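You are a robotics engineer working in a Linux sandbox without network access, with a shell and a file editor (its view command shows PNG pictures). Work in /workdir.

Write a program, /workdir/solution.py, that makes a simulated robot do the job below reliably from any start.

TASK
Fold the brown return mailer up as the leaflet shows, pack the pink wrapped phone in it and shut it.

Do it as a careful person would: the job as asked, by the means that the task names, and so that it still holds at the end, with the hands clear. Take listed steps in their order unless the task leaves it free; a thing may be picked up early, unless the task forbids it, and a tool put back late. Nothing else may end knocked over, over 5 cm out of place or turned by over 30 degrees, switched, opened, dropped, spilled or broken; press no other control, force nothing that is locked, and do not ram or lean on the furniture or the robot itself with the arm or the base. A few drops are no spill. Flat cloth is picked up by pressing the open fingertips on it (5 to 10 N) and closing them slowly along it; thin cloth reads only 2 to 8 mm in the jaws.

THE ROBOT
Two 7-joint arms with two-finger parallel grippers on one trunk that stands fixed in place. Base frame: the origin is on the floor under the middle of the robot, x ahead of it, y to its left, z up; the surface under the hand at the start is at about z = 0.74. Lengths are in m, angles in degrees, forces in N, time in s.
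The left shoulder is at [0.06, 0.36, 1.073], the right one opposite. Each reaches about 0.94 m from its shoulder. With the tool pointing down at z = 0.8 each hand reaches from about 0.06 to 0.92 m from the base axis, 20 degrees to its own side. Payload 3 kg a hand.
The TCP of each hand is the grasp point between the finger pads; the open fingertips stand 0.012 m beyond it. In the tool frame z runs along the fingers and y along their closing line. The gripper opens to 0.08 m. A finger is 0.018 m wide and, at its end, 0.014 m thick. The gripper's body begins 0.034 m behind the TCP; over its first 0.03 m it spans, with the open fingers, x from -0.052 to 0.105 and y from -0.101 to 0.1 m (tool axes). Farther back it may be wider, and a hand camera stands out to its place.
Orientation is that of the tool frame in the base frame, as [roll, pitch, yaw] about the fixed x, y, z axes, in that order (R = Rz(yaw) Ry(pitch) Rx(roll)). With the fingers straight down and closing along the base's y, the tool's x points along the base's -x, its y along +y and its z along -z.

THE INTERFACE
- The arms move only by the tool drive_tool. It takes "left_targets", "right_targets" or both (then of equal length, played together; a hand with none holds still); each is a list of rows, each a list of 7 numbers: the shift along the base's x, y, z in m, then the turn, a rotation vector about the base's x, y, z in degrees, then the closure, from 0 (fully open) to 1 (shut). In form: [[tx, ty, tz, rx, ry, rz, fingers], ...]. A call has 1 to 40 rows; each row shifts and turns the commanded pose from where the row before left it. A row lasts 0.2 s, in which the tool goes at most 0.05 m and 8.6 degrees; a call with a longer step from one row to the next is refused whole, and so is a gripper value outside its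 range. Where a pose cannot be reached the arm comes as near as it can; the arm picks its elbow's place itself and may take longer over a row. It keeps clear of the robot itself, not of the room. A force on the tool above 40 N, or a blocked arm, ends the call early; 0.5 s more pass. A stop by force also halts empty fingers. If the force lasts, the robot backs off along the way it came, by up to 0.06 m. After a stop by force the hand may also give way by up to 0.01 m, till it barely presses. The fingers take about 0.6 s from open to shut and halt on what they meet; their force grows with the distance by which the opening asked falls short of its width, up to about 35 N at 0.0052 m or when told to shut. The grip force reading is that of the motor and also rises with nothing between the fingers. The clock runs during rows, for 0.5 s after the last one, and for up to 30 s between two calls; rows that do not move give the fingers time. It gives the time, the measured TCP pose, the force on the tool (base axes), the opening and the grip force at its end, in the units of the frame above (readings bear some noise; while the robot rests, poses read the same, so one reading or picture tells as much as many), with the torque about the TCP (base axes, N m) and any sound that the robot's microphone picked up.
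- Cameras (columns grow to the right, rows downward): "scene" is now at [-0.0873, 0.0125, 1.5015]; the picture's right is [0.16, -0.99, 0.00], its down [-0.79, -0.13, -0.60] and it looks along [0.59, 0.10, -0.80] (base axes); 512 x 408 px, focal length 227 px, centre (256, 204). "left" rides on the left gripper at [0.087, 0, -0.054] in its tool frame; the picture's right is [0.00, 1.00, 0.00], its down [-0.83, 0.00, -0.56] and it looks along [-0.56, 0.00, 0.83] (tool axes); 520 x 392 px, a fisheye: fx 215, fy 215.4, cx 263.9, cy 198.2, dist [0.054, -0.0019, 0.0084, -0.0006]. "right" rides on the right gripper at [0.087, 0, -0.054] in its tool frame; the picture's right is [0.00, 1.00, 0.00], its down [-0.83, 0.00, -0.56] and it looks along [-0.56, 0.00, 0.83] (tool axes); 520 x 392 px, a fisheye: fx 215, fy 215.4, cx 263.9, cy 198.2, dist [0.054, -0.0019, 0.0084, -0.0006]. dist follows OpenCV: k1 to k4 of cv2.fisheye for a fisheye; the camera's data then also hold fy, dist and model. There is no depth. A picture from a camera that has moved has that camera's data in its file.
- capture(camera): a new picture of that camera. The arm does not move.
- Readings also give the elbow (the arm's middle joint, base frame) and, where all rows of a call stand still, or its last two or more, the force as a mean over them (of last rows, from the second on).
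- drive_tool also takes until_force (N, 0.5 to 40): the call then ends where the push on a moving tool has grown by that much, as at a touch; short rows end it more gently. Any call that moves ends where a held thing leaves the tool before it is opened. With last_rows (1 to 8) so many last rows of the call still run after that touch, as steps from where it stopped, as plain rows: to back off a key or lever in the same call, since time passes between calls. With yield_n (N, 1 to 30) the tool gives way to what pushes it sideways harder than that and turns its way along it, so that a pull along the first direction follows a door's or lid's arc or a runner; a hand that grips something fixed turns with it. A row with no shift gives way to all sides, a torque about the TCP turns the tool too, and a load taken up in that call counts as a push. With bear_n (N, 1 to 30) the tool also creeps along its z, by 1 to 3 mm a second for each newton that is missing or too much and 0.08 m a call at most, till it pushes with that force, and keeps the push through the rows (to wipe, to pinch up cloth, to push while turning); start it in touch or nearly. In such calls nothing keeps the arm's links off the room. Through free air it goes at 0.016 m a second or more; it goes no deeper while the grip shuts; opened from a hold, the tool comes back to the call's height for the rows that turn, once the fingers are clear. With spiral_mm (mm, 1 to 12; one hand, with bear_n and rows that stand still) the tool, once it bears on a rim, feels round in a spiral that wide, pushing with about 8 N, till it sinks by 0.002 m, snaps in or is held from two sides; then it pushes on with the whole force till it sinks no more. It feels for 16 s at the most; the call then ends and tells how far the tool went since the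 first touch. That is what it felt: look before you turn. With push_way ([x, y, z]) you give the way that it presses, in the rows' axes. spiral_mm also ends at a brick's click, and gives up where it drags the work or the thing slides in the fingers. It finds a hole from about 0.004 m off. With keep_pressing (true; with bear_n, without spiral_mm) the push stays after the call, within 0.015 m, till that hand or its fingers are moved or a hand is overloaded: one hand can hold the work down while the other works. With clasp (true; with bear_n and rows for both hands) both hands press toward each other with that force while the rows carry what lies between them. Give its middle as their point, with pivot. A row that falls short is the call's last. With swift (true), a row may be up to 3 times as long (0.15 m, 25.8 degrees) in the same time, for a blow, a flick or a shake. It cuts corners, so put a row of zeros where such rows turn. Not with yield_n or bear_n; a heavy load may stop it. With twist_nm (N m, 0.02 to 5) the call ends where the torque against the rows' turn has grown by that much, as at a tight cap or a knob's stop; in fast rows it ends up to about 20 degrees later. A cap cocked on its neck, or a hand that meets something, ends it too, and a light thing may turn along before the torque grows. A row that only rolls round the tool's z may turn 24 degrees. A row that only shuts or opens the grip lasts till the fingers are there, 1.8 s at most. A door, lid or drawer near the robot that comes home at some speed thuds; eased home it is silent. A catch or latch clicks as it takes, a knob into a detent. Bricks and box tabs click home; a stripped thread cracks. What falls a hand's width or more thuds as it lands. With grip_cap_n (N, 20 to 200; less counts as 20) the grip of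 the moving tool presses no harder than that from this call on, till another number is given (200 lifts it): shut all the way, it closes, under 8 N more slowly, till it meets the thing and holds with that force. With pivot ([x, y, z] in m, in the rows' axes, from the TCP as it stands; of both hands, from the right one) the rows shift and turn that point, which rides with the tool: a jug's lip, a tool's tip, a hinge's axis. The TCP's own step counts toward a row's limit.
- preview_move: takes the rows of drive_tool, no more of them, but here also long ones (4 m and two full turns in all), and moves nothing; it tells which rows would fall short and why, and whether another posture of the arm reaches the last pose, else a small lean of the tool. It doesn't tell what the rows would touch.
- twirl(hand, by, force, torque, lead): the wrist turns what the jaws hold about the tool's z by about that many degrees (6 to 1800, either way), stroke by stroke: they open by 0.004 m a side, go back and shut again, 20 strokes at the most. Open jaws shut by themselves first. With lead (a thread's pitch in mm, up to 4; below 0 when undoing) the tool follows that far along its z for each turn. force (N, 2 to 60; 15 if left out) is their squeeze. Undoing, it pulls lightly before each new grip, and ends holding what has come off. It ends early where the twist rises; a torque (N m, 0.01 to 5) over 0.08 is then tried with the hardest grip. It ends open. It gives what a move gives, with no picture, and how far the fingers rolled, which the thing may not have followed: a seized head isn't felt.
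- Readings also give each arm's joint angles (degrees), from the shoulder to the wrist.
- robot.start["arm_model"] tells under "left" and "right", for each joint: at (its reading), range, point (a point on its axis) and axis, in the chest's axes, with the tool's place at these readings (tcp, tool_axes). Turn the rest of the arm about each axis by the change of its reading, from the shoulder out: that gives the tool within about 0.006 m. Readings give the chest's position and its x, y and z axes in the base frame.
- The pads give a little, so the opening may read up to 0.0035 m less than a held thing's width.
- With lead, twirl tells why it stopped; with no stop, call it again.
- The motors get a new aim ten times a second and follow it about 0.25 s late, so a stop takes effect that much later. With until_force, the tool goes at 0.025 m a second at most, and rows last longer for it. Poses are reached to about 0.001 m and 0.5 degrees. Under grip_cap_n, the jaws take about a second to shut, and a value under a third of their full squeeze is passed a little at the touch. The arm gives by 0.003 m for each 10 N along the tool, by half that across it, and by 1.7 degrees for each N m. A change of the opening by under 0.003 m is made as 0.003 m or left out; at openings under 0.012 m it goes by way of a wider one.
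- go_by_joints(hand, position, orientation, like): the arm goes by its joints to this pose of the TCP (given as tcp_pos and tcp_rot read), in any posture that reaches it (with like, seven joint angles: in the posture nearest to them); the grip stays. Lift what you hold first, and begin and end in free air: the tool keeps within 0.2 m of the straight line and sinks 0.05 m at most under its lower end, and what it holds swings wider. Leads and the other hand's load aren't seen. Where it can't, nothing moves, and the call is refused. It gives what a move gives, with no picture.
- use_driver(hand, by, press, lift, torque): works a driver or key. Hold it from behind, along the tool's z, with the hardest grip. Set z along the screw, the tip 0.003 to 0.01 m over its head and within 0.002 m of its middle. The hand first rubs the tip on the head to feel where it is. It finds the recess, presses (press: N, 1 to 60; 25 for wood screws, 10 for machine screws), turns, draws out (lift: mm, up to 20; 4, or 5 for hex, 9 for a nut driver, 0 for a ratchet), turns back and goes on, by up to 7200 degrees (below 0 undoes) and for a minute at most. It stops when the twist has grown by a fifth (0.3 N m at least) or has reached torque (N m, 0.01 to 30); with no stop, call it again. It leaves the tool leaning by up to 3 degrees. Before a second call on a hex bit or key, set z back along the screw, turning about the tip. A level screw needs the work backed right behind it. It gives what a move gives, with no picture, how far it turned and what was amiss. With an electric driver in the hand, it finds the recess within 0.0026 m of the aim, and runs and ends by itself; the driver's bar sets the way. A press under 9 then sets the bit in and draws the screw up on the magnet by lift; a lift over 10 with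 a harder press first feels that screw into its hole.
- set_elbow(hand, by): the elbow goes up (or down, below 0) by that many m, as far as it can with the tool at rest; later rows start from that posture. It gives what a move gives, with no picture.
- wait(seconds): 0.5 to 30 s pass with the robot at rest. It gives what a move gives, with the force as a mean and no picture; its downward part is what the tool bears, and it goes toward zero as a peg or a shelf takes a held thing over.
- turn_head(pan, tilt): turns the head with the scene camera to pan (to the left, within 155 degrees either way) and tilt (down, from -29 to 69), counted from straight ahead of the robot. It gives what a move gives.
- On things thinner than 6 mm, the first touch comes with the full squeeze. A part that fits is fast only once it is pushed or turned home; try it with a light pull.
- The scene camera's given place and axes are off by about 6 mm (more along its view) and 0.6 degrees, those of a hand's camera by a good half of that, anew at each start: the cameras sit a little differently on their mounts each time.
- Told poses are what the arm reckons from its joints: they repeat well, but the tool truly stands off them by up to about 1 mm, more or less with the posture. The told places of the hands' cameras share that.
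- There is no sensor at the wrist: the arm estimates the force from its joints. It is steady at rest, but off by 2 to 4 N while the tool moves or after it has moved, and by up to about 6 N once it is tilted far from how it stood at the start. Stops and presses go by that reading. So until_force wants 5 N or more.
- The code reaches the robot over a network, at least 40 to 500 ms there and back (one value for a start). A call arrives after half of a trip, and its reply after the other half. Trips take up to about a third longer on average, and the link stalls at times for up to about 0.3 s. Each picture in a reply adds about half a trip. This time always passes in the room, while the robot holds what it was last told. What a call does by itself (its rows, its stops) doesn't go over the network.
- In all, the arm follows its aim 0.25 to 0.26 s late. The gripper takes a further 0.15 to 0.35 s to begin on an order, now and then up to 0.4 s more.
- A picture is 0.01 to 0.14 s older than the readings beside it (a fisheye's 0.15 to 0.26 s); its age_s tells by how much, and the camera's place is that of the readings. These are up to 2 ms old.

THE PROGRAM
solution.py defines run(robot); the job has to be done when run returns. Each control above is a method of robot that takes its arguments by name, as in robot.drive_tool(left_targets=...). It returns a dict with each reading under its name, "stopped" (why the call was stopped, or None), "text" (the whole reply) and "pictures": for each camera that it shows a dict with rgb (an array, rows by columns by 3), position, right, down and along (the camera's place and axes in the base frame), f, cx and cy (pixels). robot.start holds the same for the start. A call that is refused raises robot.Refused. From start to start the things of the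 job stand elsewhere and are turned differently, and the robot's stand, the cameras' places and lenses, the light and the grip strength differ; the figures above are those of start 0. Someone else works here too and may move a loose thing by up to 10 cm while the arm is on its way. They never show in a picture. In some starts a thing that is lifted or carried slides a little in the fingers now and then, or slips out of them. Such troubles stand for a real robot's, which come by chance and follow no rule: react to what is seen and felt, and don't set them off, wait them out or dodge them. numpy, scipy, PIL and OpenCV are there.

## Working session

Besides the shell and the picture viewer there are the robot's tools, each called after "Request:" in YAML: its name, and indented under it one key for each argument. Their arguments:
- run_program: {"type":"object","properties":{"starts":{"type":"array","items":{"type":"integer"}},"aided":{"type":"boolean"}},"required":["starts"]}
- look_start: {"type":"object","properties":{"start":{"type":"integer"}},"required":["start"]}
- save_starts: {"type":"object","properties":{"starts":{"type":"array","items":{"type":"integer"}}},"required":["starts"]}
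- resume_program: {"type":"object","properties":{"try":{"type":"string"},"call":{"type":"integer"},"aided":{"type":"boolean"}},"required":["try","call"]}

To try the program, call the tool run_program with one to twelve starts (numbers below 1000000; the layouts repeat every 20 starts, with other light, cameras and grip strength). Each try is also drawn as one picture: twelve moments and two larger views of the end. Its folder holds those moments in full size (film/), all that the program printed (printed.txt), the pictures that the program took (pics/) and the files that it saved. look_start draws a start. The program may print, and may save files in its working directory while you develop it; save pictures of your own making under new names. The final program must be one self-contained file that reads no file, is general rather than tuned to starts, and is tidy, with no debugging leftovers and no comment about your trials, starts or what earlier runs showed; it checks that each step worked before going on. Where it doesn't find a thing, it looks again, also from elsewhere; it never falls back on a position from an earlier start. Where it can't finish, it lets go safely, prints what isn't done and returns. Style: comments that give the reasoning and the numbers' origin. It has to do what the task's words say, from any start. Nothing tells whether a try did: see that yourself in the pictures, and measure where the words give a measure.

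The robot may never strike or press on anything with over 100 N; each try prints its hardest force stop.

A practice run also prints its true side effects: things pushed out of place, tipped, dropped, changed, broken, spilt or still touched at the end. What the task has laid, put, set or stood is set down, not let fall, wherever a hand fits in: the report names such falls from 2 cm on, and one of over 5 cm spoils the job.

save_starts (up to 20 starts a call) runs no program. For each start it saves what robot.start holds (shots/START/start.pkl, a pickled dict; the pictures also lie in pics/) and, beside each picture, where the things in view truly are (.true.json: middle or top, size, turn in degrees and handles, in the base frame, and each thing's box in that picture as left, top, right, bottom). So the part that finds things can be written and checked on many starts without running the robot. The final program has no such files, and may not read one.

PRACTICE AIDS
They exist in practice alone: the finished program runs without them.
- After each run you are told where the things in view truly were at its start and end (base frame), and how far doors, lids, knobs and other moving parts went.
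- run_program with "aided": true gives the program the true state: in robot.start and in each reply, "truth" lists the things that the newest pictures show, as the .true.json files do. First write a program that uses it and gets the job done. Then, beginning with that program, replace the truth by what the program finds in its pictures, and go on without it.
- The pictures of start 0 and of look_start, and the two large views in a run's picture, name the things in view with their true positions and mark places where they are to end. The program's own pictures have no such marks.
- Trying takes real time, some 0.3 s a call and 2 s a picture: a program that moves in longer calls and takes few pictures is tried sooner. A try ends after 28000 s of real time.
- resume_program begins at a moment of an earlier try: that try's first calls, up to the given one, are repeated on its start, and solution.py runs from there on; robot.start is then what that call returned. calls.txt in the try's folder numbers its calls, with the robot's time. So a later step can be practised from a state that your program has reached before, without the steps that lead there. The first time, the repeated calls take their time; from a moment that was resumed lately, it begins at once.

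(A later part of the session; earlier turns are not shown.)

View /workdir/tmp/b.png

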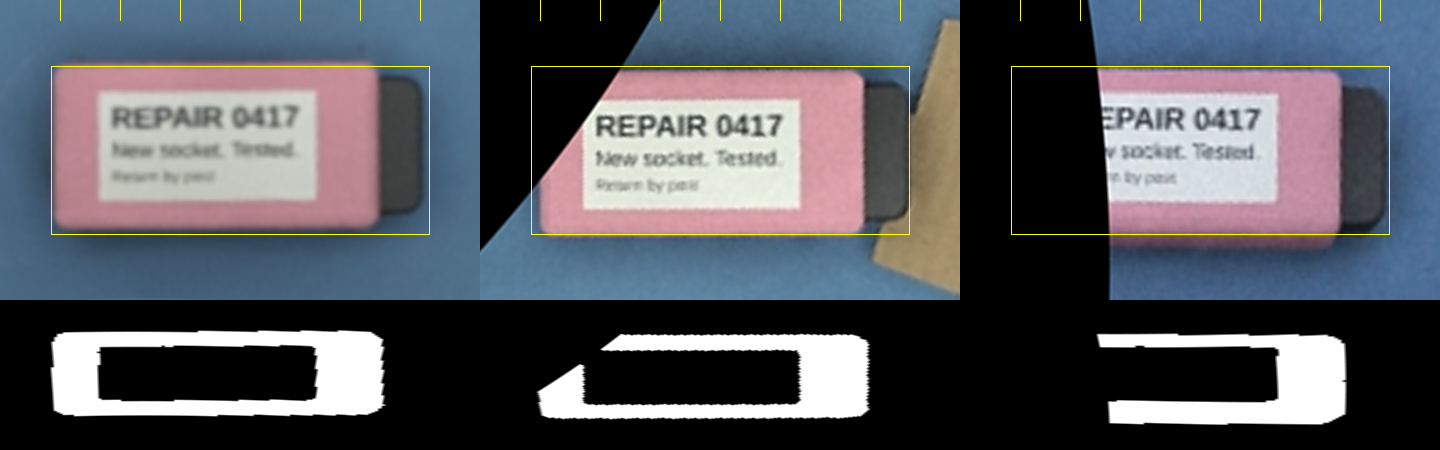

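```bash
cd /workdir; for r in 054 064 065 066; do echo "## $r"; cut -c1-150 runs/${r}_start17/printed.txt | grep -v '^   q' | head -40; done
```

```text
## 054
left [ 17.   4.  16. 138. -23.  53. -41.] [0.238, 0.4419, 1.3341]
right [ 20.   3.  12. 138. -22.  53. -41.] [0.2419, -0.4459, 1.33]
caged t=14.8 l:[  0.2 245.3  18.7] F[-0.6  4.5 -2.3] w58 r:[   0.5 -104.    18.5] F[-0.2 -6.5 -1.5] w58 {} [0.7 1.2 6.7] 0.0 0
there t=17.9 l:[-52.  328.8  18.9] F[-2.2  5.5 -1. ] w58 r:[50.  -5.  18.7] F[ 2.4 -6.8 -2. ] w58 {} [20.1 95.   6.7] 17.0 0
slid t=19.2 l:[ -0.1 251.7  86.6] F[-0.8 -1.3  0.7] w58 r:[   0.5 -111.7   87.4] F[ 0.3  0.1 -0.6] w58 {} [0.  1.  1.7] 0.0 0
down t=25.1 l:[22.  78.2 17.3] F[-3.5  2.1 24.2] w64 r:[ 24.6 -79.6  14.6] F[ 1.1 -0.4 -1.2] w46 {} [0.  0.  1.7] 0.0 0
rel t=30.1 l:[21.9 78.9 17.1] F[-4.   2.9 24.1] w64 r:[ 24.6 -75.9  69.4] F[ 1.   0.7 -1.2] w46 {'bwall': 9, 'lid': 0, 'Rout': 1, 'Lout': 1} [1.  1.  
ramp t=34.1 l:[22.  78.8 17.1] F[-3.5  1.9 23.6] w64 r:[ -22.3 -102.8   16.6] F[ 1.3 -0.3  0. ] w70 {'bwall': 9, 'lid': 0, 'Rout': 1, 'Lout': 1} [1.  
press t=37.5 l:[22.2 10.5 16.9] F[-4.8  2.6 25.1] w64 r:[ -22.1 -103.2   14.9] F[ 1.5 -2.8 -5.1] w70 {'fwall': 18, 'bwall': 9, 'Rout': 1, 'lid': 0, 'L
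s140 t=42.1 l:[22.2 10.5 16.9] F[-4.6  3.1 24.8] w64 r:[-21.3 -39.4  34.4] F[ 0.3 -1.9  3.5] w70 {'fwall': 134, 'bwall': 9, 'lid': 0} [0.  1.  0.7] 0.
gone t=43.7 l:[22.1 71.1 68.3] F[-1.1 -3.1 -1.3] w64 r:[-21.3 -38.3  34.2] F[ 0.7 -0.7  4.1] w70 {'fwall': 134, 'bwall': 9} [0.  3.  0.7] 0.0 0
150 t=45.5 l:[21.8 71.5 68.2] F[-1.3 -2.3 -2. ] w64 r:[-21.3 -34.   33.4] F[-0.9 -1.3  6.9] w70 {'fwall': 137, 'bwall': 9, 'Lfear': -3, 'Rfear': -3} [
held t=66.1 l:[21.8 71.4 68.2] F[-1.4 -2.3 -2.1] w64 r:[-21.3 -33.6  33. ] F[-1.  -1.7  6.1] w70 {'fwall': 138, 'bwall': 9, 'Lfear': -5, 'Rfear': -5} 
back t=69.7 l:[22.1 71.7 67.9] F[-0.5 -0.7 -2.1] w64 r:[-22.  -98.5  81. ] F[ 1.9  1.1 -1.9] w70 {'bwall': 9, 'fwall': 82, 'Lfear': -1, 'Rfear': -1} [
 t=69.7 l:[22.1 71.7 67.9] F[-0.5 -0.7 -2.1] w64 r:[-22.  -98.5  81. ] F[ 1.9  1.1 -1.9] w70 {'bwall': 9, 'fwall': 82, 'Lfear': -1, 'Rfear': -1} [ 0. 
ready t=76.2 l:[-29.8 267.2  27.6] F[-1.4 -0.9 -1.7] w70 r:[-156.1    1.5   16.9] F[ 0.5 -6.6 14.9] w73 {'Lfear': -1, 'fwall': 82, 'bwall': 9} [ 0.  -
b25 t=77.8 l:[-30.2 227.1  74.9] F[-1.1 -2.   2.5] w70 r:[-156.1    1.5   16.8] F[ 0.4 -7.1 17. ] w73 {'Lfear': -1, 'lid': 4, 'fwall': 82, 'bwall': 21
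b50 t=79.4 l:[-30.3 179.6 135.7] F[ 0.2 -0.2  2. ] w70 r:[-156.1    1.5   16.8] F[ 0.1 -6.4 16.5] w73 {'Linn': 0, 'tuck': 1, 'Lout': -1, 'Lfear': -1, 
b75 t=81.0 l:[-29.9 112.1 167.6] F[-2.1 -1.9  1. ] w70 r:[-156.1    1.5   16.8] F[ 0.1 -6.7 17.1] w73 {'Linn': 0, 'tuck': 1, 'Lout': -1, 'Lfear': -1, 
b100 t=82.6 l:[-29.9  43.2 148.7] F[1.9 0.7 1.9] w70 r:[-156.1    1.6   16.8] F[ 0.2 -6.1 16.6] w73 {'tuck': 1, 'lid': 10, 'Lfear': -1, 'bwall': 92, '
b125 t=84.2 l:[-29.8   5.3  96.7] F[-1.9 -0.1  2.1] w70 r:[-156.     1.6   16.8] F[ 0.1 -6.3 16.3] w73 {'lid': 7, 'tuck': 1, 'Lfear': -1, 'bwall': 120
   ## hands -1 body bbox row 4
b150 t=85.8 l:[-29.7 -12.5  57.5] F[-1.6  0.7  4.1] w70 r:[-156.     1.6   16.8] F[ 0.1 -6.5 16.6] w73 {'lid': 20, 'Lbear': -3, 'fwall': 82, 'bwall': 
   ## hands -4 body bbox row 2
156 t=87.4 l:[-29.2 -16.5  51.6] F[-0.3 -0.4 10.7] w70 r:[-156.1    1.6   16.8] F[ 0.3 -6.4 16.5] w73 {'lid': 23, 'fwall': 81, 'Lbear': -11, 'bwall': 
   ## hands -1 body bbox row 0
back t=101.7 l:[-29.9 121.3 164.9] F[-1.6 -2.2  2.8] w70 r:[-156.     1.6   16.8] F[ 0.7 -5.7 16.2] w73 {'Lbear': -6, 'Lfear': -1, 'tuck': 1, 'lid': 9
 t=101.7 l:[-29.9 121.3 164.9] F[-1.6 -2.2  2.8] w70 r:[-156.     1.6   16.8] F[ 0.7 -5.7 16.2] w73 {'Lbear': -6, 'Lfear': -1, 'tuck': 1, 'lid': 9, 'b
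## 064
start l:-38,-54,38 F1,-1,-0 w26 r:89,1,31 F1,0,4 w10 Lbear=80 Lfear=87 Rbear=90 Rfear=89 Rinn=123 Rout=90 Rtop=52 bwall=76 fwall=82 lid=6 | 0,0,1 0 0
13 l:-38,-54,38 F1,-1,-0 w26 r:89,0,32 F1,-0,2 w14 Rtop=43 | 2,-0,1 0 0
   ## hands -0 bbox body row 1
tilt l:-38,-54,38 F1,-1,-0 w26 r:90,6,33 F1,1,-0 w14 Rinn=122 Rtop=46 bwall=78 | 3,8,2 0 0
   ## hands -1 bbox body row 2
STOPPED stopped in row 4 (right hand): the held thing left the tool; the commanded pose is now the measured one
   ## hands -1 bbox body row 2
z14 l:-38,-54,38 F1,-1,-0 w26 r:89,7,28 F1,0,2 w13 Rtop=50 | 2,8,1 0 0
{'Rinn': 121, 'Rout': 90, 'Rtop': 51, 'Rfear': 90, 'Rbear': 90, 'fwall': 83, 'Rwing': 0, 'bwall': 79}
   ## hands -1 bbox body row 2
z11 l:-38,-54,38 F1,-1,-0 w26 r:90,7,26 F1,0,3 w13 Rinn=120 | 2,8,1 0 0
{'Rinn': 120, 'Rout': 90, 'Rtop': 52, 'Rfear': 90, 'Rbear': 90, 'fwall': 83, 'Rwing': 0, 'bwall': 80}
   ## hands -2 bbox body row 0
z9 l:-38,-54,38 F1,-1,-0 w26 r:90,6,23 F2,0,3 w13 Rtop=52 | 2,8,1 0 0
{'Rinn': 120, 'Rout': 90, 'Rtop': 52, 'Rfear': 90, 'Rbear': 90, 'fwall': 83, 'Rwing': 0, 'bwall': 80}
   ## hands -2 bbox body row 0
z7.5 l:-38,-54,38 F1,-1,-0 w26 r:90,6,22 F0,-0,1 w13  | 2,8,1 0 0
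{'Rinn': 120, 'Rout': 90, 'Rtop': 53, 'Rfear': 90, 'Rbear': 90, 'fwall': 83, 'Rwing': 0, 'bwall': 80}
   ## hands -2 bbox body row 0
z6 l:-38,-54,38 F1,-1,-0 w26 r:90,6,20 F1,-0,2 w13  | 2,8,1 0 0
{'Rinn': 120, 'Rout': 90, 'Rtop': 53, 'Rfear': 90, 'Rbear': 90, 'fwall': 83, 'Rwing': 0, 'bwall': 80}
   ## hands -3 bbox body row 0
z4.5 l:-38,-54,38 F1,-1,-0 w26 r:90,6,20 F1,-1,5 w13 bwall=80 | 2,8,1 0 0
{'Rinn': 120, 'Rout': 90, 'Rtop': 54, 'Rfear': 90, 'Rbear': 90, 'fwall': 83, 'Rwing': 0, 'bwall': 80}
   ## hands -3 bbox body row 0
STOPPED stopped in row 3 (right hand): the held thing left the tool; the commanded pose is now the measured one
   ## hands -2 bbox body row 0
shut l:-38,-54,38 F1,-1,-0 w26 r:90,6,20 F1,0,-0 w10 Rtop=59 | 0,8,1 0 0
   ## hands -2 bbox body row 0
open l:-38,-54,38 F1,-1,-0 w26 r:90,6,20 F1,0,2 w20 Rinn=113 Rtop=53 | 3,8,1 0 0
   ## hands -1 bbox body row 0
up l:-38,-54,38 F1,-1,-0 w26 r:90,6,44 F0,0,-2 w20  | 6,7,17 0 5
{'Rinn': 112, 'Rout': 89, 'Rtop': 52, 'Rfear': 89, 'Rbear': 89, 'fwall': 83, 'Lfear': 87, 'Rwing': 0, 'Lout': 0, 'bwall': 81, 'Lbear': 80, 'Ltop': 0, 
## 065
start l:22,68,68 F-1,-3,-1 w64 r:-21,-42,34 F1,-1,4 w70 bwall=9 fwall=134 | 0,0,1 0 0
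z22 r:-22,-35,34 F1,-2,9 w70 Lfear=-5 Rfear=-5 fwall=139 | 0,3,1 0 0
z19 r:-22,-34,33 F1,-2,12 w70 Lfear=-9 Rfear=-9 fwall=141 | 0,3,1 0 0
z16 r:-21,-33,31 F1,-1,16 w70 Lfear=-15 Rfear=-15 fwall=144 | 0,3,1 0 0
z13 r:-21,-32,30 F1,-3,20 w70 Lfear=-21 Rfear=-21 fwall=147 | 0,3,1 0 0
z10 r:-21,-32,29 F1,-2,23 w70 Lfear=-28 Rfear=-28 fwall=149 | 0,3,1 0 0
z8 r:-22,-31,28 F1,0,24 w70 Lfear=-32 Rfear=-32 | 0,3,1 0 0
held r:-22,-31,22 F1,3,14 w70 Lfear=-71 Rfear=-71 fwall=160 | 0,3,1 0 0
held r:-22,-31,22 F1,3,12 w70  | 0,3,1 0 0
back l:22,68,68 F-1,-3,-1 w64 r:-23,-100,77 F1,1,-2 w70 Lfear=-41 Rfear=-41 fwall=96 | 0,9,2 0 0
 l:22,68,68 F-1,-3,-1 w64 r:-23,-100,77 F1,1,-2 w70  | 0,9,2 0 0
## 066
start l:-30,6,97 F-2,-0,2 w70 r:-156,2,17 F0,-6,16 w73 bwall=120 fwall=82 lid=7 | 0,0,2 0 0
   ## hands -2 body bbox row 2
slid l:-30,39,36 F-1,-1,8 w70 r:-196,2,69 F2,-2,-1 w73 Lbear=-2 Rbear=-2 bwall=136 lid=0 | 0,0,1 0 0
dz0.0 l:-30,35,34 F-2,3,17 w70 Lbear=-9 Rbear=-9 bwall=142 | 0,-1,1 -1 0
dz3.0 l:-30,34,33 F-2,0,22 w70 Lbear=-18 Rbear=-18 bwall=145 | 0,-1,1 -1 0
dz6.0 l:-30,33,31 F-2,-3,26 w70 Lbear=-25 Rbear=-25 bwall=148 | 0,-1,1 -1 0
dz8.5 l:-30,32,30 F-4,-4,29 w70 Lbear=-32 Rbear=-32 bwall=150 | 0,-1,1 -1 0
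held l:-30,34,30 F-2,-0,10 w70 bwall=148 | 0,-1,1 -1 0
back l:-30,118,200 F-1,-2,1 w70 r:-196,2,69 F1,-0,-2 w73 Lbear=-14 Rbear=-14 bwall=87 | 0,-28,2 0 0
 l:-30,118,200 F-1,-2,1 w70 r:-196,2,69 F1,-0,-2 w73  | 0,-28,2 0 0
```

```bash
cd /workdir; for r in 067 071; do echo "## $r"; cut -c1-140 runs/${r}_start17/printed.txt | head -84; done
```

```text
## 067
start l:-31,146,200 F-1,-2,2 w70 r:-196,30,69 F1,-0,-2 w73 Lbear=-14 Rbear=-14 bwall=87 fwall=82 | 0,0,2 0 0
pinched l:1,56,177 F-0,-1,0 w3 r:-42,-444,240 F-0,-1,-1 w80  | 0,0,2 0 0
turned l:-0,57,227 F1,-1,-2 w50 r:410,-50,240 F1,0,-2 w80  | -1,3,1 0 0
hold l:-19,-0,16 F-1,-4,24 w76 r:135,-80,30 F-2,1,-1 w0  | 0,0,1 0 0
f29,10 l:-19,-0,16 F-1,-4,24 w76 r:134,-60,30 F-1,0,-2 w0 Rfear=16 fwall=85 | 0,0,1 0 0
f24,28 l:-19,-0,16 F0,-4,24 w76 r:130,-42,30 F-1,1,-0 w0 Rfear=44 fwall=90 | 0,0,1 0 0
f12,42 l:-19,-0,16 F0,-3,24 w76 r:118,-27,30 F-1,1,-0 w0 Rfear=72 | 0,0,1 0 0
f0,46 l:-19,-0,16 F0,-3,23 w76 r:106,-24,30 F-0,0,-2 w0 Rfear=92 fwall=88 | 0,0,1 0 0
f-11,46 l:-19,-0,16 F-0,-3,24 w76 r:95,-23,31 F-1,1,-0 w0 Rfear=126 | 0,1,1 0 0
rel l:-19,0,16 F-1,-5,24 w76 r:140,87,30 F-1,1,-1 w0 Rfear=62 fwall=82 | 0,1,1 0 0
b34,10 l:-19,0,16 F0,-4,24 w76 r:139,57,30 F0,1,-0 w0 Rbear=16 | 0,1,1 0 0
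b32,28 l:-19,0,16 F-0,-4,24 w76 r:138,39,30 F0,2,-1 w0 Rbear=38 bwall=93 | 0,1,1 0 0
b22,44 l:-19,0,16 F-1,-4,24 w76 r:128,23,31 F0,2,1 w0 Rbear=57 | 0,1,1 0 0
b0,46 l:-19,0,16 F0,-3,24 w76 r:106,21,30 F0,1,-2 w0 Rbear=90 bwall=90 | 0,1,1 0 0
b-11,46 l:-19,0,16 F-0,-3,24 w76 r:95,21,30 F-0,1,-1 w0 Rbear=121 bwall=87 | 0,1,1 0 0
rel l:-19,0,16 F-1,-3,24 w76 r:203,1,129 F-2,1,-2 w0 Rbear=62 bwall=84 | 0,1,1 0 0
done l:-80,-30,206 F1,0,-0 w76 r:203,1,129 F-2,2,-2 w0  | 0,1,1 0 0
hold l:-134,-78,29 F2,-3,1 w0 r:20,1,16 F5,-1,16 w76  | -1,0,1 0 0
f29,10 l:-133,-58,29 F1,-1,1 w0 r:20,1,16 F3,-1,16 w76 Lfear=14 fwall=90 | -1,0,1 0 0
f24,28 l:-128,-40,29 F1,-3,1 w0 r:20,1,16 F3,-1,16 w76 Lfear=48 | -1,0,1 0 0
f12,42 l:-117,-26,29 F-0,-2,4 w0 r:20,1,16 F3,-1,16 w76 Lfear=76 | -1,0,1 0 0
f0,46 l:-105,-22,29 F-2,-3,4 w0 r:20,1,16 F3,-1,16 w76 Lfear=97 | -1,0,1 0 0
f-11,46 l:-94,-22,29 F0,-2,4 w0 r:20,1,16 F3,-1,16 w76 Lfear=129 fwall=86 | -1,0,1 0 0
rel l:-139,90,29 F1,-1,4 w0 r:20,1,16 F3,-1,15 w76 Lfear=65 fwall=80 | -1,0,1 0 0
b34,10 l:-139,60,29 F2,0,1 w0 r:20,1,16 F3,-1,16 w76 Lbear=16 | -1,0,1 0 0
b32,28 l:-137,42,29 F3,-1,2 w0 r:20,1,16 F3,-1,15 w76 Lbear=37 bwall=92 | -1,0,1 0 0
b22,44 l:-127,26,29 F3,-1,2 w0 r:20,1,16 F3,-1,15 w76 Lbear=62 | -1,0,1 0 0
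b0,46 l:-105,24,29 F1,-1,1 w0 r:20,1,16 F3,-1,16 w76 Lbear=97 | -1,0,1 0 0
b-11,46 l:-94,24,29 F1,-4,2 w0 r:20,1,16 F3,-1,16 w76 Lbear=132 bwall=90 | -1,0,1 0 0
rel l:-203,3,129 F2,-2,2 w0 r:20,1,16 F3,-0,14 w76 Lbear=66 bwall=83 | -1,0,1 0 0
done l:-203,4,128 F1,-2,2 w0 r:80,-30,207 F2,1,0 w76  | -1,0,1 0 0
hold l:-98,9,16 F-1,-4,28 w76 r:178,-26,26 F1,1,-1 w80  | 1,-0,1 0 0
in l:-98,9,16 F-0,-4,28 w76 r:113,-37,26 F1,2,0 w80 Rfear=164 fwall=74 | 1,-0,1 0 0
out l:-98,9,16 F-1,-4,28 w76 r:178,-21,27 F-1,1,-0 w80 Rfear=86 | 1,-0,1 0 0
in l:-98,9,16 F-0,-4,28 w76 r:114,34,35 F1,1,-1 w80 Rbear=163 bwall=75 | 1,-0,1 0 0
out l:-98,9,16 F-0,-4,27 w76 r:178,18,35 F1,1,-1 w80 Rbear=85 | 1,-0,1 0 0
done l:-158,-22,175 F-1,1,-1 w76 r:208,-3,135 F1,1,-1 w80  | 1,-0,2 0 0
hold l:-176,-24,24 F-1,-0,-2 w80 r:100,8,16 F4,-2,19 w75  | 0,0,1 0 0
in l:-112,-35,24 F1,1,-0 w80 r:100,8,16 F4,-2,19 w75 Lfear=166 | 0,0,1 0 0
out l:-176,-20,24 F3,-0,-2 w80 r:100,8,16 F4,-2,19 w75 Lfear=86 | 0,0,1 0 0
in l:-111,34,32 F3,-1,0 w80 r:100,8,16 F4,-2,19 w75 Lbear=162 bwall=72 | 0,0,1 0 0
out l:-176,19,33 F4,-3,-0 w80 r:100,8,16 F4,-2,19 w75 Lbear=84 | -1,0,1 0 0
done l:-206,-1,132 F2,0,-2 w80 r:160,-23,176 F2,1,-0 w76  | 0,0,2 0 0
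pinch l:-45,-52,36 F-0,-0,3 w3 r:218,-21,19 F0,1,-1 w0 fwall=86 | -1,1,2 0 0
   !! ['left hand out of reach, approached as far as the arm can: row 4 (row 4: joint 5, 6 at its end (1 is at the shoulder); short by 0.012
STOPPED None
## 071
up l:-46,-51,36 F-0,-0,1 w3 r:92,-0,76 F1,1,-1 w30 Lbear=84 Lfear=86 Rbear=89 Rfear=89 Rinn=99 Rout=89 Rtop=79 bwall=86 fwall=89 | 0,0,2 0 0
      {'Rtop': 79.2, 'fwall': 89.8, 'Rinn': 99.8, 'Rout': 89.4, 'bwall': 86.8}
z50 r:94,-0,62 F1,1,-1 w0  | 0,0,2 0 0
      {'Rtop': 79.9, 'fwall': 89.8, 'Rinn': 99.0, 'Rout': 89.4, 'bwall': 86.8}
   !! ['heard: click']
z48 r:94,-0,60 F-1,0,2 w0 Rinn=97 Rtop=81 | 0,0,2 0 0
      {'Rtop': 81.1, 'fwall': 89.8, 'Rinn': 97.9, 'Rout': 89.4, 'bwall': 88.0}
z46.5 r:94,-0,60 F-2,0,4 w0  | 0,0,2 0 0
      {'Rtop': 81.1, 'fwall': 89.9, 'Rinn': 97.9, 'Rout': 89.4, 'bwall': 88.1}
z45 r:94,-0,60 F-1,-1,6 w0  | 0,0,2 0 0
      {'Rtop': 81.1, 'fwall': 89.8, 'Rinn': 97.9, 'Rout': 89.4, 'bwall': 88.1}
z43.5 r:94,-0,60 F0,-2,11 w0 Rinn=95 Rtop=83 | 0,0,2 0 0
      {'Rtop': 83.3, 'fwall': 89.8, 'Rinn': 95.7, 'Rout': 89.4, 'bwall': 88.1}
z42 r:94,-0,60 F1,-3,13 w0 Rinn=91 Rtop=87 | 0,0,2 0 0
      {'Rtop': 87.9, 'fwall': 89.8, 'Rinn': 91.2, 'Rout': 89.4, 'bwall': 88.2}
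up l:-46,-51,36 F0,1,-1 w3 r:94,-0,93 F-0,0,-0 w0  | 0,0,2 0 0
      {'Rtop': 87.9, 'fwall': 90.0, 'Rinn': 91.1, 'Rout': 89.3, 'bwall': 88.3}
free l:-46,-51,36 F0,1,-0 w40 r:94,-0,93 F-0,0,-0 w0  | 0,0,1 0 0
      {'Rtop': 87.9, 'fwall': 90.0, 'Rinn': 91.1, 'Rout': 89.3, 'bwall': 88.3}
```

```bash
cd /workdir; for r in 068 070 072 073 074; do echo "## $r"; cut -c1-130 runs/${r}_start17/printed.txt | grep -v "^      {'[RL]top\|^   q\|## hands" | head -44; done
```

```text
## 068
pinch l:-47,-53,37 F2,-1,-0 w3 r:218,-21,19 F0,-0,-2 w0 Lbear=84 Lfear=86 Rbear=85 Rfear=85 bwall=73 fwall=86 | -1,0,2 0 0
tilted l:-47,-26,79 F-2,-1,1 w3 r:218,-22,19 F0,-0,-2 w0  | -1,7,24 0 26
under l:-47,-26,79 F-1,-1,0 w3 r:195,-22,18 F1,-0,-2 w0  | -1,7,24 0 26
down l:-47,-53,37 F1,-0,9 w3 r:195,-22,18 F1,-0,-2 w0 Rinn=3 Rout=8 Rtop=4 | -1,1,2 0 0
r30 l:-47,-53,37 F0,-0,8 w3 r:184,-22,42 F1,1,-2 w0 Rinn=9 Rout=19 Rtop=10 | -1,1,2 0 0
r50 l:-47,-53,37 F-1,-0,9 w3 r:163,-22,67 F-1,1,-3 w0 Rout=41 | -1,1,2 0 0
r65 l:-47,-53,37 F0,1,7 w3 r:145,-22,80 F1,1,-2 w0 Rinn=7 Rout=56 Rtop=8 | -1,1,2 0 0
rel l:-47,-53,37 F-2,-0,8 w3 r:211,-22,58 F-1,0,-1 w0 Rinn=1 Rout=25 Rtop=1 | -1,1,1 0 0
tap l:-47,-54,36 F-1,-5,8 w3 r:62,40,175 F1,4,0 w0 bwall=89 fwall=88 lid=7 tuck=2 | -0,-1,4 0 3
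tapped l:-47,-53,37 F-1,-2,9 w3 r:202,11,217 F-0,-0,-1 w0 fwall=86 lid=1 | -1,0,2 0 0
ready l:-47,-53,37 F2,-2,7 w3 r:230,1,34 F-1,-0,-1 w44 bwall=87 | -1,1,2 0 0
a44 l:-47,-53,37 F-1,-0,5 w3 r:199,1,60 F1,0,-1 w44 Rinn=3 Rout=40 Rtop=4 | -1,1,2 0 0
a66 l:-47,-53,37 F-1,-1,7 w3 r:170,2,84 F1,1,-0 w44 Rinn=6 Rout=58 Rtop=7 | -1,1,2 0 0
a90 l:-47,-53,37 F-1,-2,6 w3 r:132,1,97 F2,-1,1 w44 Rbear=88 Rfear=88 Rout=82 | -1,1,1 0 0
p30 l:-47,-53,37 F-0,-2,7 w3 r:113,1,94 F2,-1,1 w44 Rbear=90 Rfear=90 Rinn=11 Rout=90 Rtop=14 | -1,1,1 0 0
p60 l:-47,-53,37 F-0,-2,7 w3 r:97,1,80 F2,-0,0 w44 Rtop=44 | -1,1,2 0 0
p90 l:-47,-53,37 F-1,-1,7 w3 r:84,1,61 F1,-0,2 w44 Rinn=9 Rtop=79 | -1,1,1 0 0
z38 l:-47,-53,37 F-1,-1,7 w3 r:83,1,51 F1,1,1 w44 Rtop=97 | -1,1,1 0 0
z26 l:-47,-53,37 F0,-1,7 w3 r:80,1,39 F0,0,3 w36 Rinn=31 | -1,1,1 0 0
z18 l:-47,-53,37 F1,-1,7 w3 r:82,1,31 F-1,1,2 w31 Rinn=47 | 0,0,1 0 0
loose l:-46,-53,37 F1,-1,0 w26 r:82,1,31 F-1,1,1 w31  | 1,-0,1 0 0
16 l:-46,-53,37 F1,-1,0 w26 r:83,1,31 F1,0,1 w18 Rinn=80 Rtop=82 fwall=83 | -3,1,2 0 0
shut l:-46,-53,37 F1,-1,0 w26 r:82,1,31 F1,-1,3 w9 Rinn=109 Rtop=70 | -8,1,2 0 0
open l:-46,-53,37 F1,-1,0 w26 r:83,1,31 F1,-0,0 w30 Rinn=81 Rout=86 | -2,1,1 0 0
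{'fwall': 83, 'Rinn': 81, 'Rtop': 70, 'Rout': 87, 'bwall': 87, 'Rfear': 89, 'Rbear': 89, 'Rwing': 0} []
## 070
pinch l:-47,-51,36 F2,-1,1 w3 r:216,-21,23 F-0,-0,-2 w0 Lbear=84 Lfear=86 Rbear=84 Rfear=85 bwall=73 fwall=90 | -2,0,2 0 0
tilted l:-47,-24,78 F-0,-1,2 w3 r:216,-21,23 F-0,0,-2 w0  | -1,7,25 0 26
under l:-47,-24,78 F-2,-1,1 w3 r:192,-21,23 F3,-0,-2 w0  | -1,7,25 0 26
down l:-47,-51,36 F1,-0,8 w3 r:191,-21,23 F1,-1,-2 w0 Rinn=4 Rout=11 Rtop=5 | -1,1,2 0 0
r30 l:-47,-51,36 F0,1,6 w3 r:182,-21,43 F1,0,-2 w0 Rinn=8 Rout=21 Rtop=9 | -1,1,2 0 0
r50 l:-47,-51,36 F-2,-1,10 w3 r:162,-22,67 F-0,0,-2 w0 Rout=42 | -1,1,2 0 0
r65 l:-47,-51,36 F-0,0,8 w3 r:143,-22,80 F0,0,-3 w0 Rout=58 | -1,0,2 0 0
rel l:-47,-51,36 F-0,-0,8 w3 r:209,-21,58 F-2,2,-1 w0 Rinn=1 Rout=25 Rtop=1 | -1,0,2 0 0
tap l:-47,-53,36 F-0,-6,8 w3 r:61,41,177 F0,7,2 w0 bwall=84 lid=12 tuck=8 | -0,-2,3 -1 1
tapped l:-47,-51,36 F-1,1,7 w3 r:200,11,218 F-1,1,0 w0 bwall=88 lid=1 | -1,0,2 0 0
ready l:-47,-51,36 F-0,-2,8 w3 r:229,1,34 F-1,0,-0 w44  | -1,0,2 0 0
a44 l:-48,-51,36 F-1,-0,6 w3 r:197,1,60 F-1,0,-2 w44 Rinn=3 Rout=41 Rtop=3 | -2,1,2 0 0
a66 l:-48,-51,36 F0,0,6 w3 r:168,1,85 F1,-0,-1 w44 Rinn=6 Rout=59 Rtop=7 | -2,1,2 0 0
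a90 l:-48,-51,36 F0,0,6 w3 r:131,2,97 F1,1,-1 w44 Rbear=88 Rfear=88 Rout=83 | -2,1,2 0 0
p30 l:-48,-51,36 F-0,-1,8 w3 r:112,2,94 F3,-1,2 w44 Rinn=12 Rout=90 Rtop=15 | -2,1,2 0 0
p60 l:-48,-51,36 F-1,-0,7 w3 r:95,2,81 F3,-1,0 w44 Rtop=46 | -2,1,1 0 0
p90 l:-48,-51,36 F-0,-1,8 w3 r:81,1,61 F2,0,1 w44 Rinn=9 Rtop=79 | -2,1,1 0 0
z38 l:-48,-51,36 F-1,-1,8 w3 r:81,1,51 F1,1,2 w44 Rtop=97 | -2,1,1 0 0
z26 l:-47,-51,36 F1,-0,7 w3 r:78,1,40 F1,1,2 w36 Rinn=27 Rtop=99 | -1,1,1 0 0
w30 l:-47,-51,36 F-0,-0,7 w3 r:80,1,32 F-0,1,2 w31 Rinn=42 | -1,0,1 0 0
w25 l:-47,-51,36 F1,-1,7 w3 r:82,1,30 F-2,0,-0 w25 Rinn=52 | 0,0,1 0 0
STOPPED stopped in row 2 (right hand): the held thing left the tool; the commanded pose is now the measured one
w21 l:-47,-51,36 F2,-2,5 w3 r:85,1,30 F0,1,0 w21 Rinn=82 Rout=88 Rtop=78 | -1,0,2 0 0
w17 l:-47,-51,36 F3,-1,2 w3 r:87,1,30 F-1,2,-1 w17 Rinn=84 Rtop=82 | 0,0,2 0 0
w13 l:-47,-51,36 F2,-0,2 w3 r:88,1,31 F-1,2,0 w14 Rinn=101 Rtop=71 | -1,0,1 0 0
STOPPED stopped in row 2 (right hand): the held thing left the tool; the commanded pose is now the measured one
w10 l:-46,-51,36 F1,-0,1 w3 r:90,-0,30 F0,1,-1 w10 Rinn=103 Rout=89 Rtop=76 | 0,0,2 0 0
w7 l:-45,-51,36 F3,0,1 w3 r:91,-0,31 F-2,0,-0 w9  | 1,-0,2 -1 0
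open l:-46,-51,36 F-0,-0,1 w3 r:92,-0,30 F1,1,-0 w30 Rinn=100 Rtop=78 | 0,0,2 0 0
{'fwall': 90, 'Rinn': 100, 'Rtop': 78, 'Rout': 90, 'bwall': 87, 'Rfear': 89, 'Rbear': 89, 'Rwing': 0}
## 072
pinch l:-217,-23,23 F1,-0,-1 w0 r:48,-53,35 F-0,0,-1 w3 Lfear=86 Rbear=89 Rfear=89 Rinn=91 Rout=89 Rtop=87 bwall=88 fwall=89 | -1,
tilted l:-217,-23,23 F1,-0,-1 w0 r:47,-27,78 F-0,-1,-1 w3 Lbear=84 | -1,6,26 0 24
under l:-193,-22,23 F-3,-0,1 w0 r:48,-26,78 F2,-1,-1 w3  | 0,7,26 0 24
down l:-192,-22,23 F-0,-2,1 w0 r:48,-52,35 F1,2,1 w3 Linn=4 Lout=10 Ltop=5 | 0,1,3 -1 2
r30 l:-183,-23,42 F-1,0,1 w0 r:48,-52,35 F4,-1,6 w3 Linn=9 Lout=19 Ltop=10 | 0,1,3 0 2
r50 l:-162,-22,67 F-1,-0,-1 w0 r:47,-53,35 F0,1,3 w3 Lout=42 | -1,0,2 0 1
r65 l:-144,-22,80 F-1,-1,1 w0 r:47,-53,35 F1,0,3 w3 Linn=7 Lout=58 Ltop=8 | -1,0,2 0 1
rel l:-209,-22,58 F0,-1,0 w0 r:48,-53,35 F-0,1,1 w3 Linn=1 Lout=26 Ltop=1 | -1,0,2 0 1
ready l:-229,-0,35 F2,0,1 w44 r:47,-53,35 F0,-2,8 w3  | -1,0,2 0 1
a44 l:-197,-1,60 F-2,0,-0 w44 r:48,-53,35 F1,-1,6 w3 Linn=3 Lout=42 Ltop=3 | -0,-1,2 0 0
a66 l:-169,-1,85 F-1,-0,0 w44 r:48,-53,35 F-2,1,3 w3 Lbear=86 Linn=6 Lout=60 Ltop=7 | 0,0,2 0 0
a90 l:-131,-1,98 F-0,-0,1 w44 r:48,-53,35 F-1,0,3 w3 Lbear=88 Lfear=88 Lout=84 | 0,0,2 0 0
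p30 l:-112,-1,94 F-1,-0,0 w43 r:48,-53,35 F0,-1,4 w3 Linn=12 Lout=90 Ltop=17 | -0,-1,2 0 0
p60 l:-96,-0,81 F-3,-0,-1 w43 r:48,-53,35 F1,-1,5 w3 Ltop=47 | -0,-1,2 0 0
p90 l:-81,-1,61 F1,0,1 w44 r:48,-53,35 F1,0,1 w3 Linn=10 Ltop=79 | 0,0,2 0 0
z38 l:-81,-0,51 F0,-0,1 w44 r:48,-53,35 F0,0,3 w3 Ltop=96 | 0,0,1 0 0
z26 l:-78,-1,40 F-1,-1,2 w36 r:48,-53,35 F-1,-0,3 w3 Linn=25 Ltop=99 | -1,-1,1 0 0
x66 l:-80,-1,31 F1,-1,-1 w29 r:48,-53,35 F0,1,2 w3 Linn=45 | 0,0,1 0 0
      {'fwall': 88.3, 'Linn': 45.7, 'Ltop': 98.5, 'Lout': 90.0, 'bwall': 88.6}
x70 l:-83,-1,27 F1,-2,-0 w26 r:47,-53,35 F-1,1,2 w3 Linn=54 | -1,-1,1 0 0
      {'fwall': 88.3, 'Linn': 54.0, 'Ltop': 98.8, 'Lout': 90.2, 'bwall': 88.6}
STOPPED stopped in row 2 (left hand): the held thing left the tool; the commanded pose is now the measured one
x75 l:-84,-0,23 F-3,-1,2 w21 r:48,-53,35 F1,1,0 w3 Linn=83 Ltop=79 | 0,0,2 0 0
      {'fwall': 88.3, 'Linn': 83.3, 'Ltop': 79.9, 'Lout': 90.4, 'bwall': 88.4}
x79 l:-87,-0,21 F-4,-0,2 w14 r:49,-53,35 F3,0,0 w3 Linn=101 Ltop=70 | -0,-1,1 0 0
      {'fwall': 88.3, 'Linn': 101.8, 'Ltop': 70.9, 'Lout': 90.2, 'bwall': 88.4}
STOPPED stopped in row 2 (left hand): the held thing left the tool; the commanded pose is now the measured one
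x83 l:-89,-0,21 F-1,-1,1 w11 r:49,-53,35 F0,1,-0 w3 Linn=106 | 1,-0,1 0 0
      {'fwall': 88.3, 'Linn': 106.8, 'Ltop': 70.5, 'Lout': 89.8, 'bwall': 88.4}
x87 l:-90,0,21 F2,-2,3 w9 r:48,-53,35 F-2,2,0 w3 Linn=109 | 0,0,2 0 0
      {'fwall': 88.3, 'Linn': 109.6, 'Ltop': 70.5, 'Lout': 89.9, 'bwall': 88.5}
open l:-90,-0,20 F0,-1,-2 w26 r:48,-53,35 F-1,2,0 w3  | 0,0,2 0 0
ridge l:-95,0,60 F-3,-5,14 w0 r:48,-53,35 F-1,3,-1 w3 Linn=106 | 0,0,1 0 0
      {'fwall': 88.3, 'Linn': 106.8, 'Ltop': 70.7, 'Lout': 89.7, 'bwall': 88.5}
 l:-175,0,143 F-0,-1,-1 w0 r:128,-73,155 F-1,1,-1 w40  | 0,0,1 0 0
## 073
11.5 0.0116 0.5 345.4
      {'Lout': 89.8, 'Linn': 108.0, 'Ltop': 70.5, 'fwall': 88.2, 'bwall': 88.4}
   !! ['heard: click']
11 0.011 0.9 349.0
      {'Lout': 89.6, 'Linn': 100.2, 'Ltop': 80.3, 'fwall': 88.2, 'bwall': 88.2}
10.5 0.0104 1.0 352.2
      {'Lout': 89.6, 'Linn': 99.8, 'Ltop': 80.7, 'fwall': 88.4, 'bwall': 88.7}
10 0.0107 1.2 355.2
      {'Lout': 89.5, 'Linn': 99.2, 'Ltop': 81.2, 'fwall': 88.4, 'bwall': 88.6}
9.5 0.0096 0.8 358.4
      {'Lout': 89.5, 'Linn': 98.6, 'Ltop': 81.9, 'fwall': 88.4, 'bwall': 88.7}
10 0.0096 1.4 361.9
      {'Lout': 89.5, 'Linn': 98.2, 'Ltop': 82.3, 'fwall': 88.3, 'bwall': 88.7}
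10.5 0.0107 0.9 365.6
      {'Lout': 89.5, 'Linn': 97.9, 'Ltop': 82.6, 'fwall': 88.4, 'bwall': 88.7}
## 074
ridge l:-95,-6,59 F2,-1,14 w0 r:48,-53,35 F-0,2,-2 w3 Lfear=89 Linn=87 Lout=90 Ltop=91 Rbear=89 Rinn=91 Rout=89 Rtop=87 bwall=89 f
held l:-78,-52,34 F4,-1,4 w3 r:168,-73,165 F-0,1,-1 w40 Linn=85 Ltop=94 | -13,1,2 0 1
Traceback (most recent call last):
  File "solution.py", line 462, in run
    b.cap('scene'); ph=b.truth()['pink wrapped phone']; c=b.B.T@(np.array(ph['centre'])*1000-b.o); a=ph['yaw']-b.yaw
                       ~~~~~~~~~^^^^^^^^^^^^^^^^^^^^^^
KeyError: 'pink wrapped phone'
```

```bash
cd /workdir; for r in 077 078 083; do echo "## $r"; cut -c1-135 runs/${r}_start17/printed.txt | grep -v "^      {'[RL]top\|## hands" | head -34; done
```

```text
## 077
dragged l:-63,-52,38 F-0,0,-1 w3 r:124,-17,200 F1,0,-1 w62 Linn=87 Lout=89 Ltop=91 Rout=89 Rtop=87 bwall=89 fwall=88 lid=-32 | 1,-0,2 0
   q [ 69. -44. -86. 173. -37.  21. -67.] [ 12.  53.  36.  70.  -4.  87. -45.]
top l:-214,-62,148 F1,-0,-0 w36 r:-53,112,140 F0,0,-0 w3  | -0,-1,2 0 0
upright l:-214,-62,148 F1,-0,-0 w36 r:-54,52,157 F1,1,2 w3 bwall=91 lid=-4 tuck=3 | -1,-4,2 0 0
behind l:-118,100,113 F2,-1,0 w50 r:-53,52,157 F1,1,3 w3 Rinn=91 | -0,-5,2 0 0
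   q [ 105.  -87. -114.  140.  -26.   22.  -88.] [ 13.  27.  35. 116. -19.  40. -31.]
w20 l:-120,85,114 F2,-1,2 w50 r:-53,51,158 F2,-1,3 w3 Lwing=12 | -0,-5,2 0 0
w60 l:-113,68,114 F2,-0,4 w50 r:-53,51,158 F2,-2,3 w3 Lwing=55 | -0,-6,2 0 0
w90 l:-99,52,113 F1,-2,2 w50 r:-53,52,157 F2,-1,2 w3 Lwing=89 | -0,-7,2 0 0
w140 l:-78,59,113 F1,-3,1 w50 r:-52,52,157 F3,1,2 w3 Lwing=141 lid=-6 tuck=4 | -0,-7,2 0 0
in l:-65,48,114 F2,-4,2 w16 r:-53,52,157 F3,1,2 w3 Lwing=164 | -0,-7,2 0 0
squeezed l:-65,50,114 F1,-4,4 w6 r:-53,52,158 F1,1,2 w3 Lwing=172 lid=-2 tuck=1 | 0,0,2 1 0
waited l:-65,51,114 F3,-3,3 w6 r:-53,52,158 F2,1,4 w3  | 1,2,2 1 0
off l:-164,46,142 F2,-4,2 w40 r:-53,52,158 F2,1,3 w3 Lwing=103 | 0,1,2 0 0
 l:-164,46,142 F2,-4,2 w40 r:-53,52,158 F2,1,3 w3  | 0,1,2 0 0
## 078
free l:-164,45,141 F2,-2,3 w40 r:229,-0,229 F-0,1,-0 w60 Linn=87 Lout=89 Ltop=91 Lwing=103 Rout=89 Rtop=87 bwall=91 fwall=89 lid=-12 | 
   q [ 40.  18.  -2. 112.  14.  58. -60.] [ -3. -20.  28. 154.  19.  43. -80.]
top l:54,75,155 F-1,0,2 w3 r:229,1,229 F1,1,-0 w60  | 1,-0,2 0 0
upright l:55,53,158 F0,-0,2 w3 r:229,1,229 F1,1,-1 w60 lid=-2 | 1,-1,2 0 0
behind l:54,53,158 F-1,0,2 w3 r:118,101,111 F-2,1,-1 w50 tuck=1 | 1,-2,2 0 0
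   q [ 45.  16.  -3. 127.   7.  35. -53.] [   3.   27.   11.  131.   92.   62. -156.]
w20 l:55,52,158 F-1,-1,2 w3 r:120,86,112 F1,4,1 w49 Rwing=12 | 1,-2,2 0 0
w60 l:55,52,158 F-1,-2,2 w3 r:113,68,112 F-1,5,-0 w49 Rwing=55 | 1,-2,2 0 0
w90 l:54,53,158 F0,0,1 w3 r:98,52,112 F2,1,-1 w50 Rwing=90 lid=-4 | 1,-3,2 0 0
w140 l:54,53,158 F-1,1,2 w3 r:78,60,112 F2,0,-2 w50 Rwing=142 | -0,-3,2 0 0
in l:54,53,158 F-1,2,1 w3 r:64,49,112 F-1,1,-1 w16 Rwing=165 | 1,-3,2 0 0
squeezed l:54,53,158 F1,2,2 w3 r:64,50,111 F-2,-1,0 w6 Rwing=172 lid=-1 | 1,2,2 -1 0
free l:54,52,207 F0,-1,-1 w50 r:64,51,111 F-1,2,0 w6  | -1,5,2 -3 0
behind l:24,103,190 F1,2,0 w50 r:64,51,112 F-1,1,0 w6  | -1,5,2 -3 0
t20 l:25,84,190 F-1,6,-1 w49 r:64,49,111 F-0,-4,-0 w6 lid=0 tuck=12 | -1,4,2 -2 0
t60 l:24,65,180 F-1,7,2 w49 r:64,48,111 F-0,-6,0 w6 tuck=49 | -1,3,1 -2 0
t90 l:25,48,163 F2,2,3 w49 r:64,49,111 F-1,-3,0 w6 tuck=84 | -1,4,1 -2 0
t125 l:26,51,145 F0,-1,5 w50 r:64,51,111 F-1,-0,-1 w6 tuck=117 | -1,5,1 -3 0
rel l:25,46,229 F2,2,-2 w50 r:64,51,111 F-1,1,-1 w6 tuck=60 | -1,6,2 -3 0
off l:25,47,229 F2,1,-2 w50 r:165,46,140 F-2,2,-2 w40 Rwing=103 lid=-11 | 6,6,1 -5 0
 l:25,47,229 F2,1,-2 w50 r:165,46,140 F-2,2,-2 w40  | 6,6,1 -5 0
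## 083
   q [ 28.  24. -22. 106.   9.  88. -93.] [  -2.  -17.    8.  168.   86.   72. -150.]
   q [ 28.  24. -22. 106.   9.  88. -93.] [ 27.  18.  14. 119.  -7.  43.  50.]
ready l:-260,102,198 F-0,-0,-1 w59 r:-0,77,175 F0,0,0 w60 Lfear=89 Linn=87 Lout=89 Ltop=91 Lwing=103 Rinn=91 Rout=89 Rtop=87 Rwing=103 
l0 l:-260,102,198 F-0,0,-1 w59 r:-1,47,167 F1,2,1 w60 lid=-1 tuck=64 | 0,0,1 0 0
l20 l:-260,102,198 F-0,0,-1 w59 r:0,10,156 F0,2,1 w60 lid=16 tuck=69 | 0,-1,1 0 0
l40 l:-260,102,198 F-0,0,-2 w59 r:-0,-21,136 F2,2,4 w60 Rfear=89 lid=37 tuck=63 | -0,2,1 0 0
l60 l:-260,102,198 F-0,0,-2 w59 r:0,-47,105 F1,1,1 w60 lid=57 | 1,4,1 0 0
hook l:0,42,68 F-1,-1,-4 w59 r:0,-47,105 F1,1,0 w60  | 1,5,1 0 0
   q [ 41.  38.  -8. 104.  22.  73. -74.] [ 52.  15.  -1. 139. -62.  23. 113.]
over l:0,38,68 F1,1,-1 w59 r:0,-79,96 F1,1,-1 w60 tuck=60 | 1,0,1 0 0
t75 l:0,37,68 F1,1,-2 w59 r:0,-70,84 F0,-1,0 w60 tuck=77 | 1,0,1 0 0
t95 l:-0,38,67 F1,3,-1 w59 r:-0,-62,78 F0,-2,-0 w60 tuck=92 | 0,2,1 0 0
t112 l:-0,38,67 F0,3,-2 w59 r:0,-55,76 F1,-3,-1 w60 tuck=107 | 0,2,1 0 0
th26 l:-0,38,64 F-1,2,2 w59 r:-0,-54,68 F1,-3,-1 w60 lid=61 tuck=111 | 0,3,1 0 0
th22 l:0,39,60 F-2,3,4 w59 r:-0,-56,65 F1,-2,-1 w60 lid=65 tuck=108 | 0,3,1 0 0
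th18 l:1,39,57 F1,3,4 w59 r:0,-58,64 F1,-2,-0 w60 lid=68 tuck=101 | 1,3,1 0 0
th15 l:0,39,55 F-1,1,7 w60 r:1,-60,64 F1,1,-2 w60 lid=70 | 1,3,1 0 0
away l:0,38,53 F-1,-0,5 w59 r:1,-134,108 F0,1,-1 w60 lid=72 | 0,2,1 0 0
l10 l:-0,32,52 F-2,-0,2 w62 r:1,-133,108 F0,1,-1 w60 lid=78 tuck=98 | -0,-4,1 0 0
l5 l:-0,27,52 F1,1,2 w66 r:0,-133,108 F0,1,-1 w60 lid=83 tuck=95 | 0,-9,1 0 0
l0 l:1,21,51 F0,1,3 w72 r:0,-133,108 F0,1,-1 w60 lid=89 tuck=90 | 1,-14,1 0 0
home l:0,21,50 F1,1,2 w72 r:0,-133,108 F0,1,-1 w60 lid=91 tuck=88 | 1,-15,1 0 0
free l:-0,24,152 F2,-0,-2 w72 r:1,-133,108 F0,1,-1 w60  | 1,-15,1 0 0
end l:-0,24,153 F1,-0,-2 w72 r:0,-133,108 F0,1,-1 w60  | 1,-15,1 0 0
```

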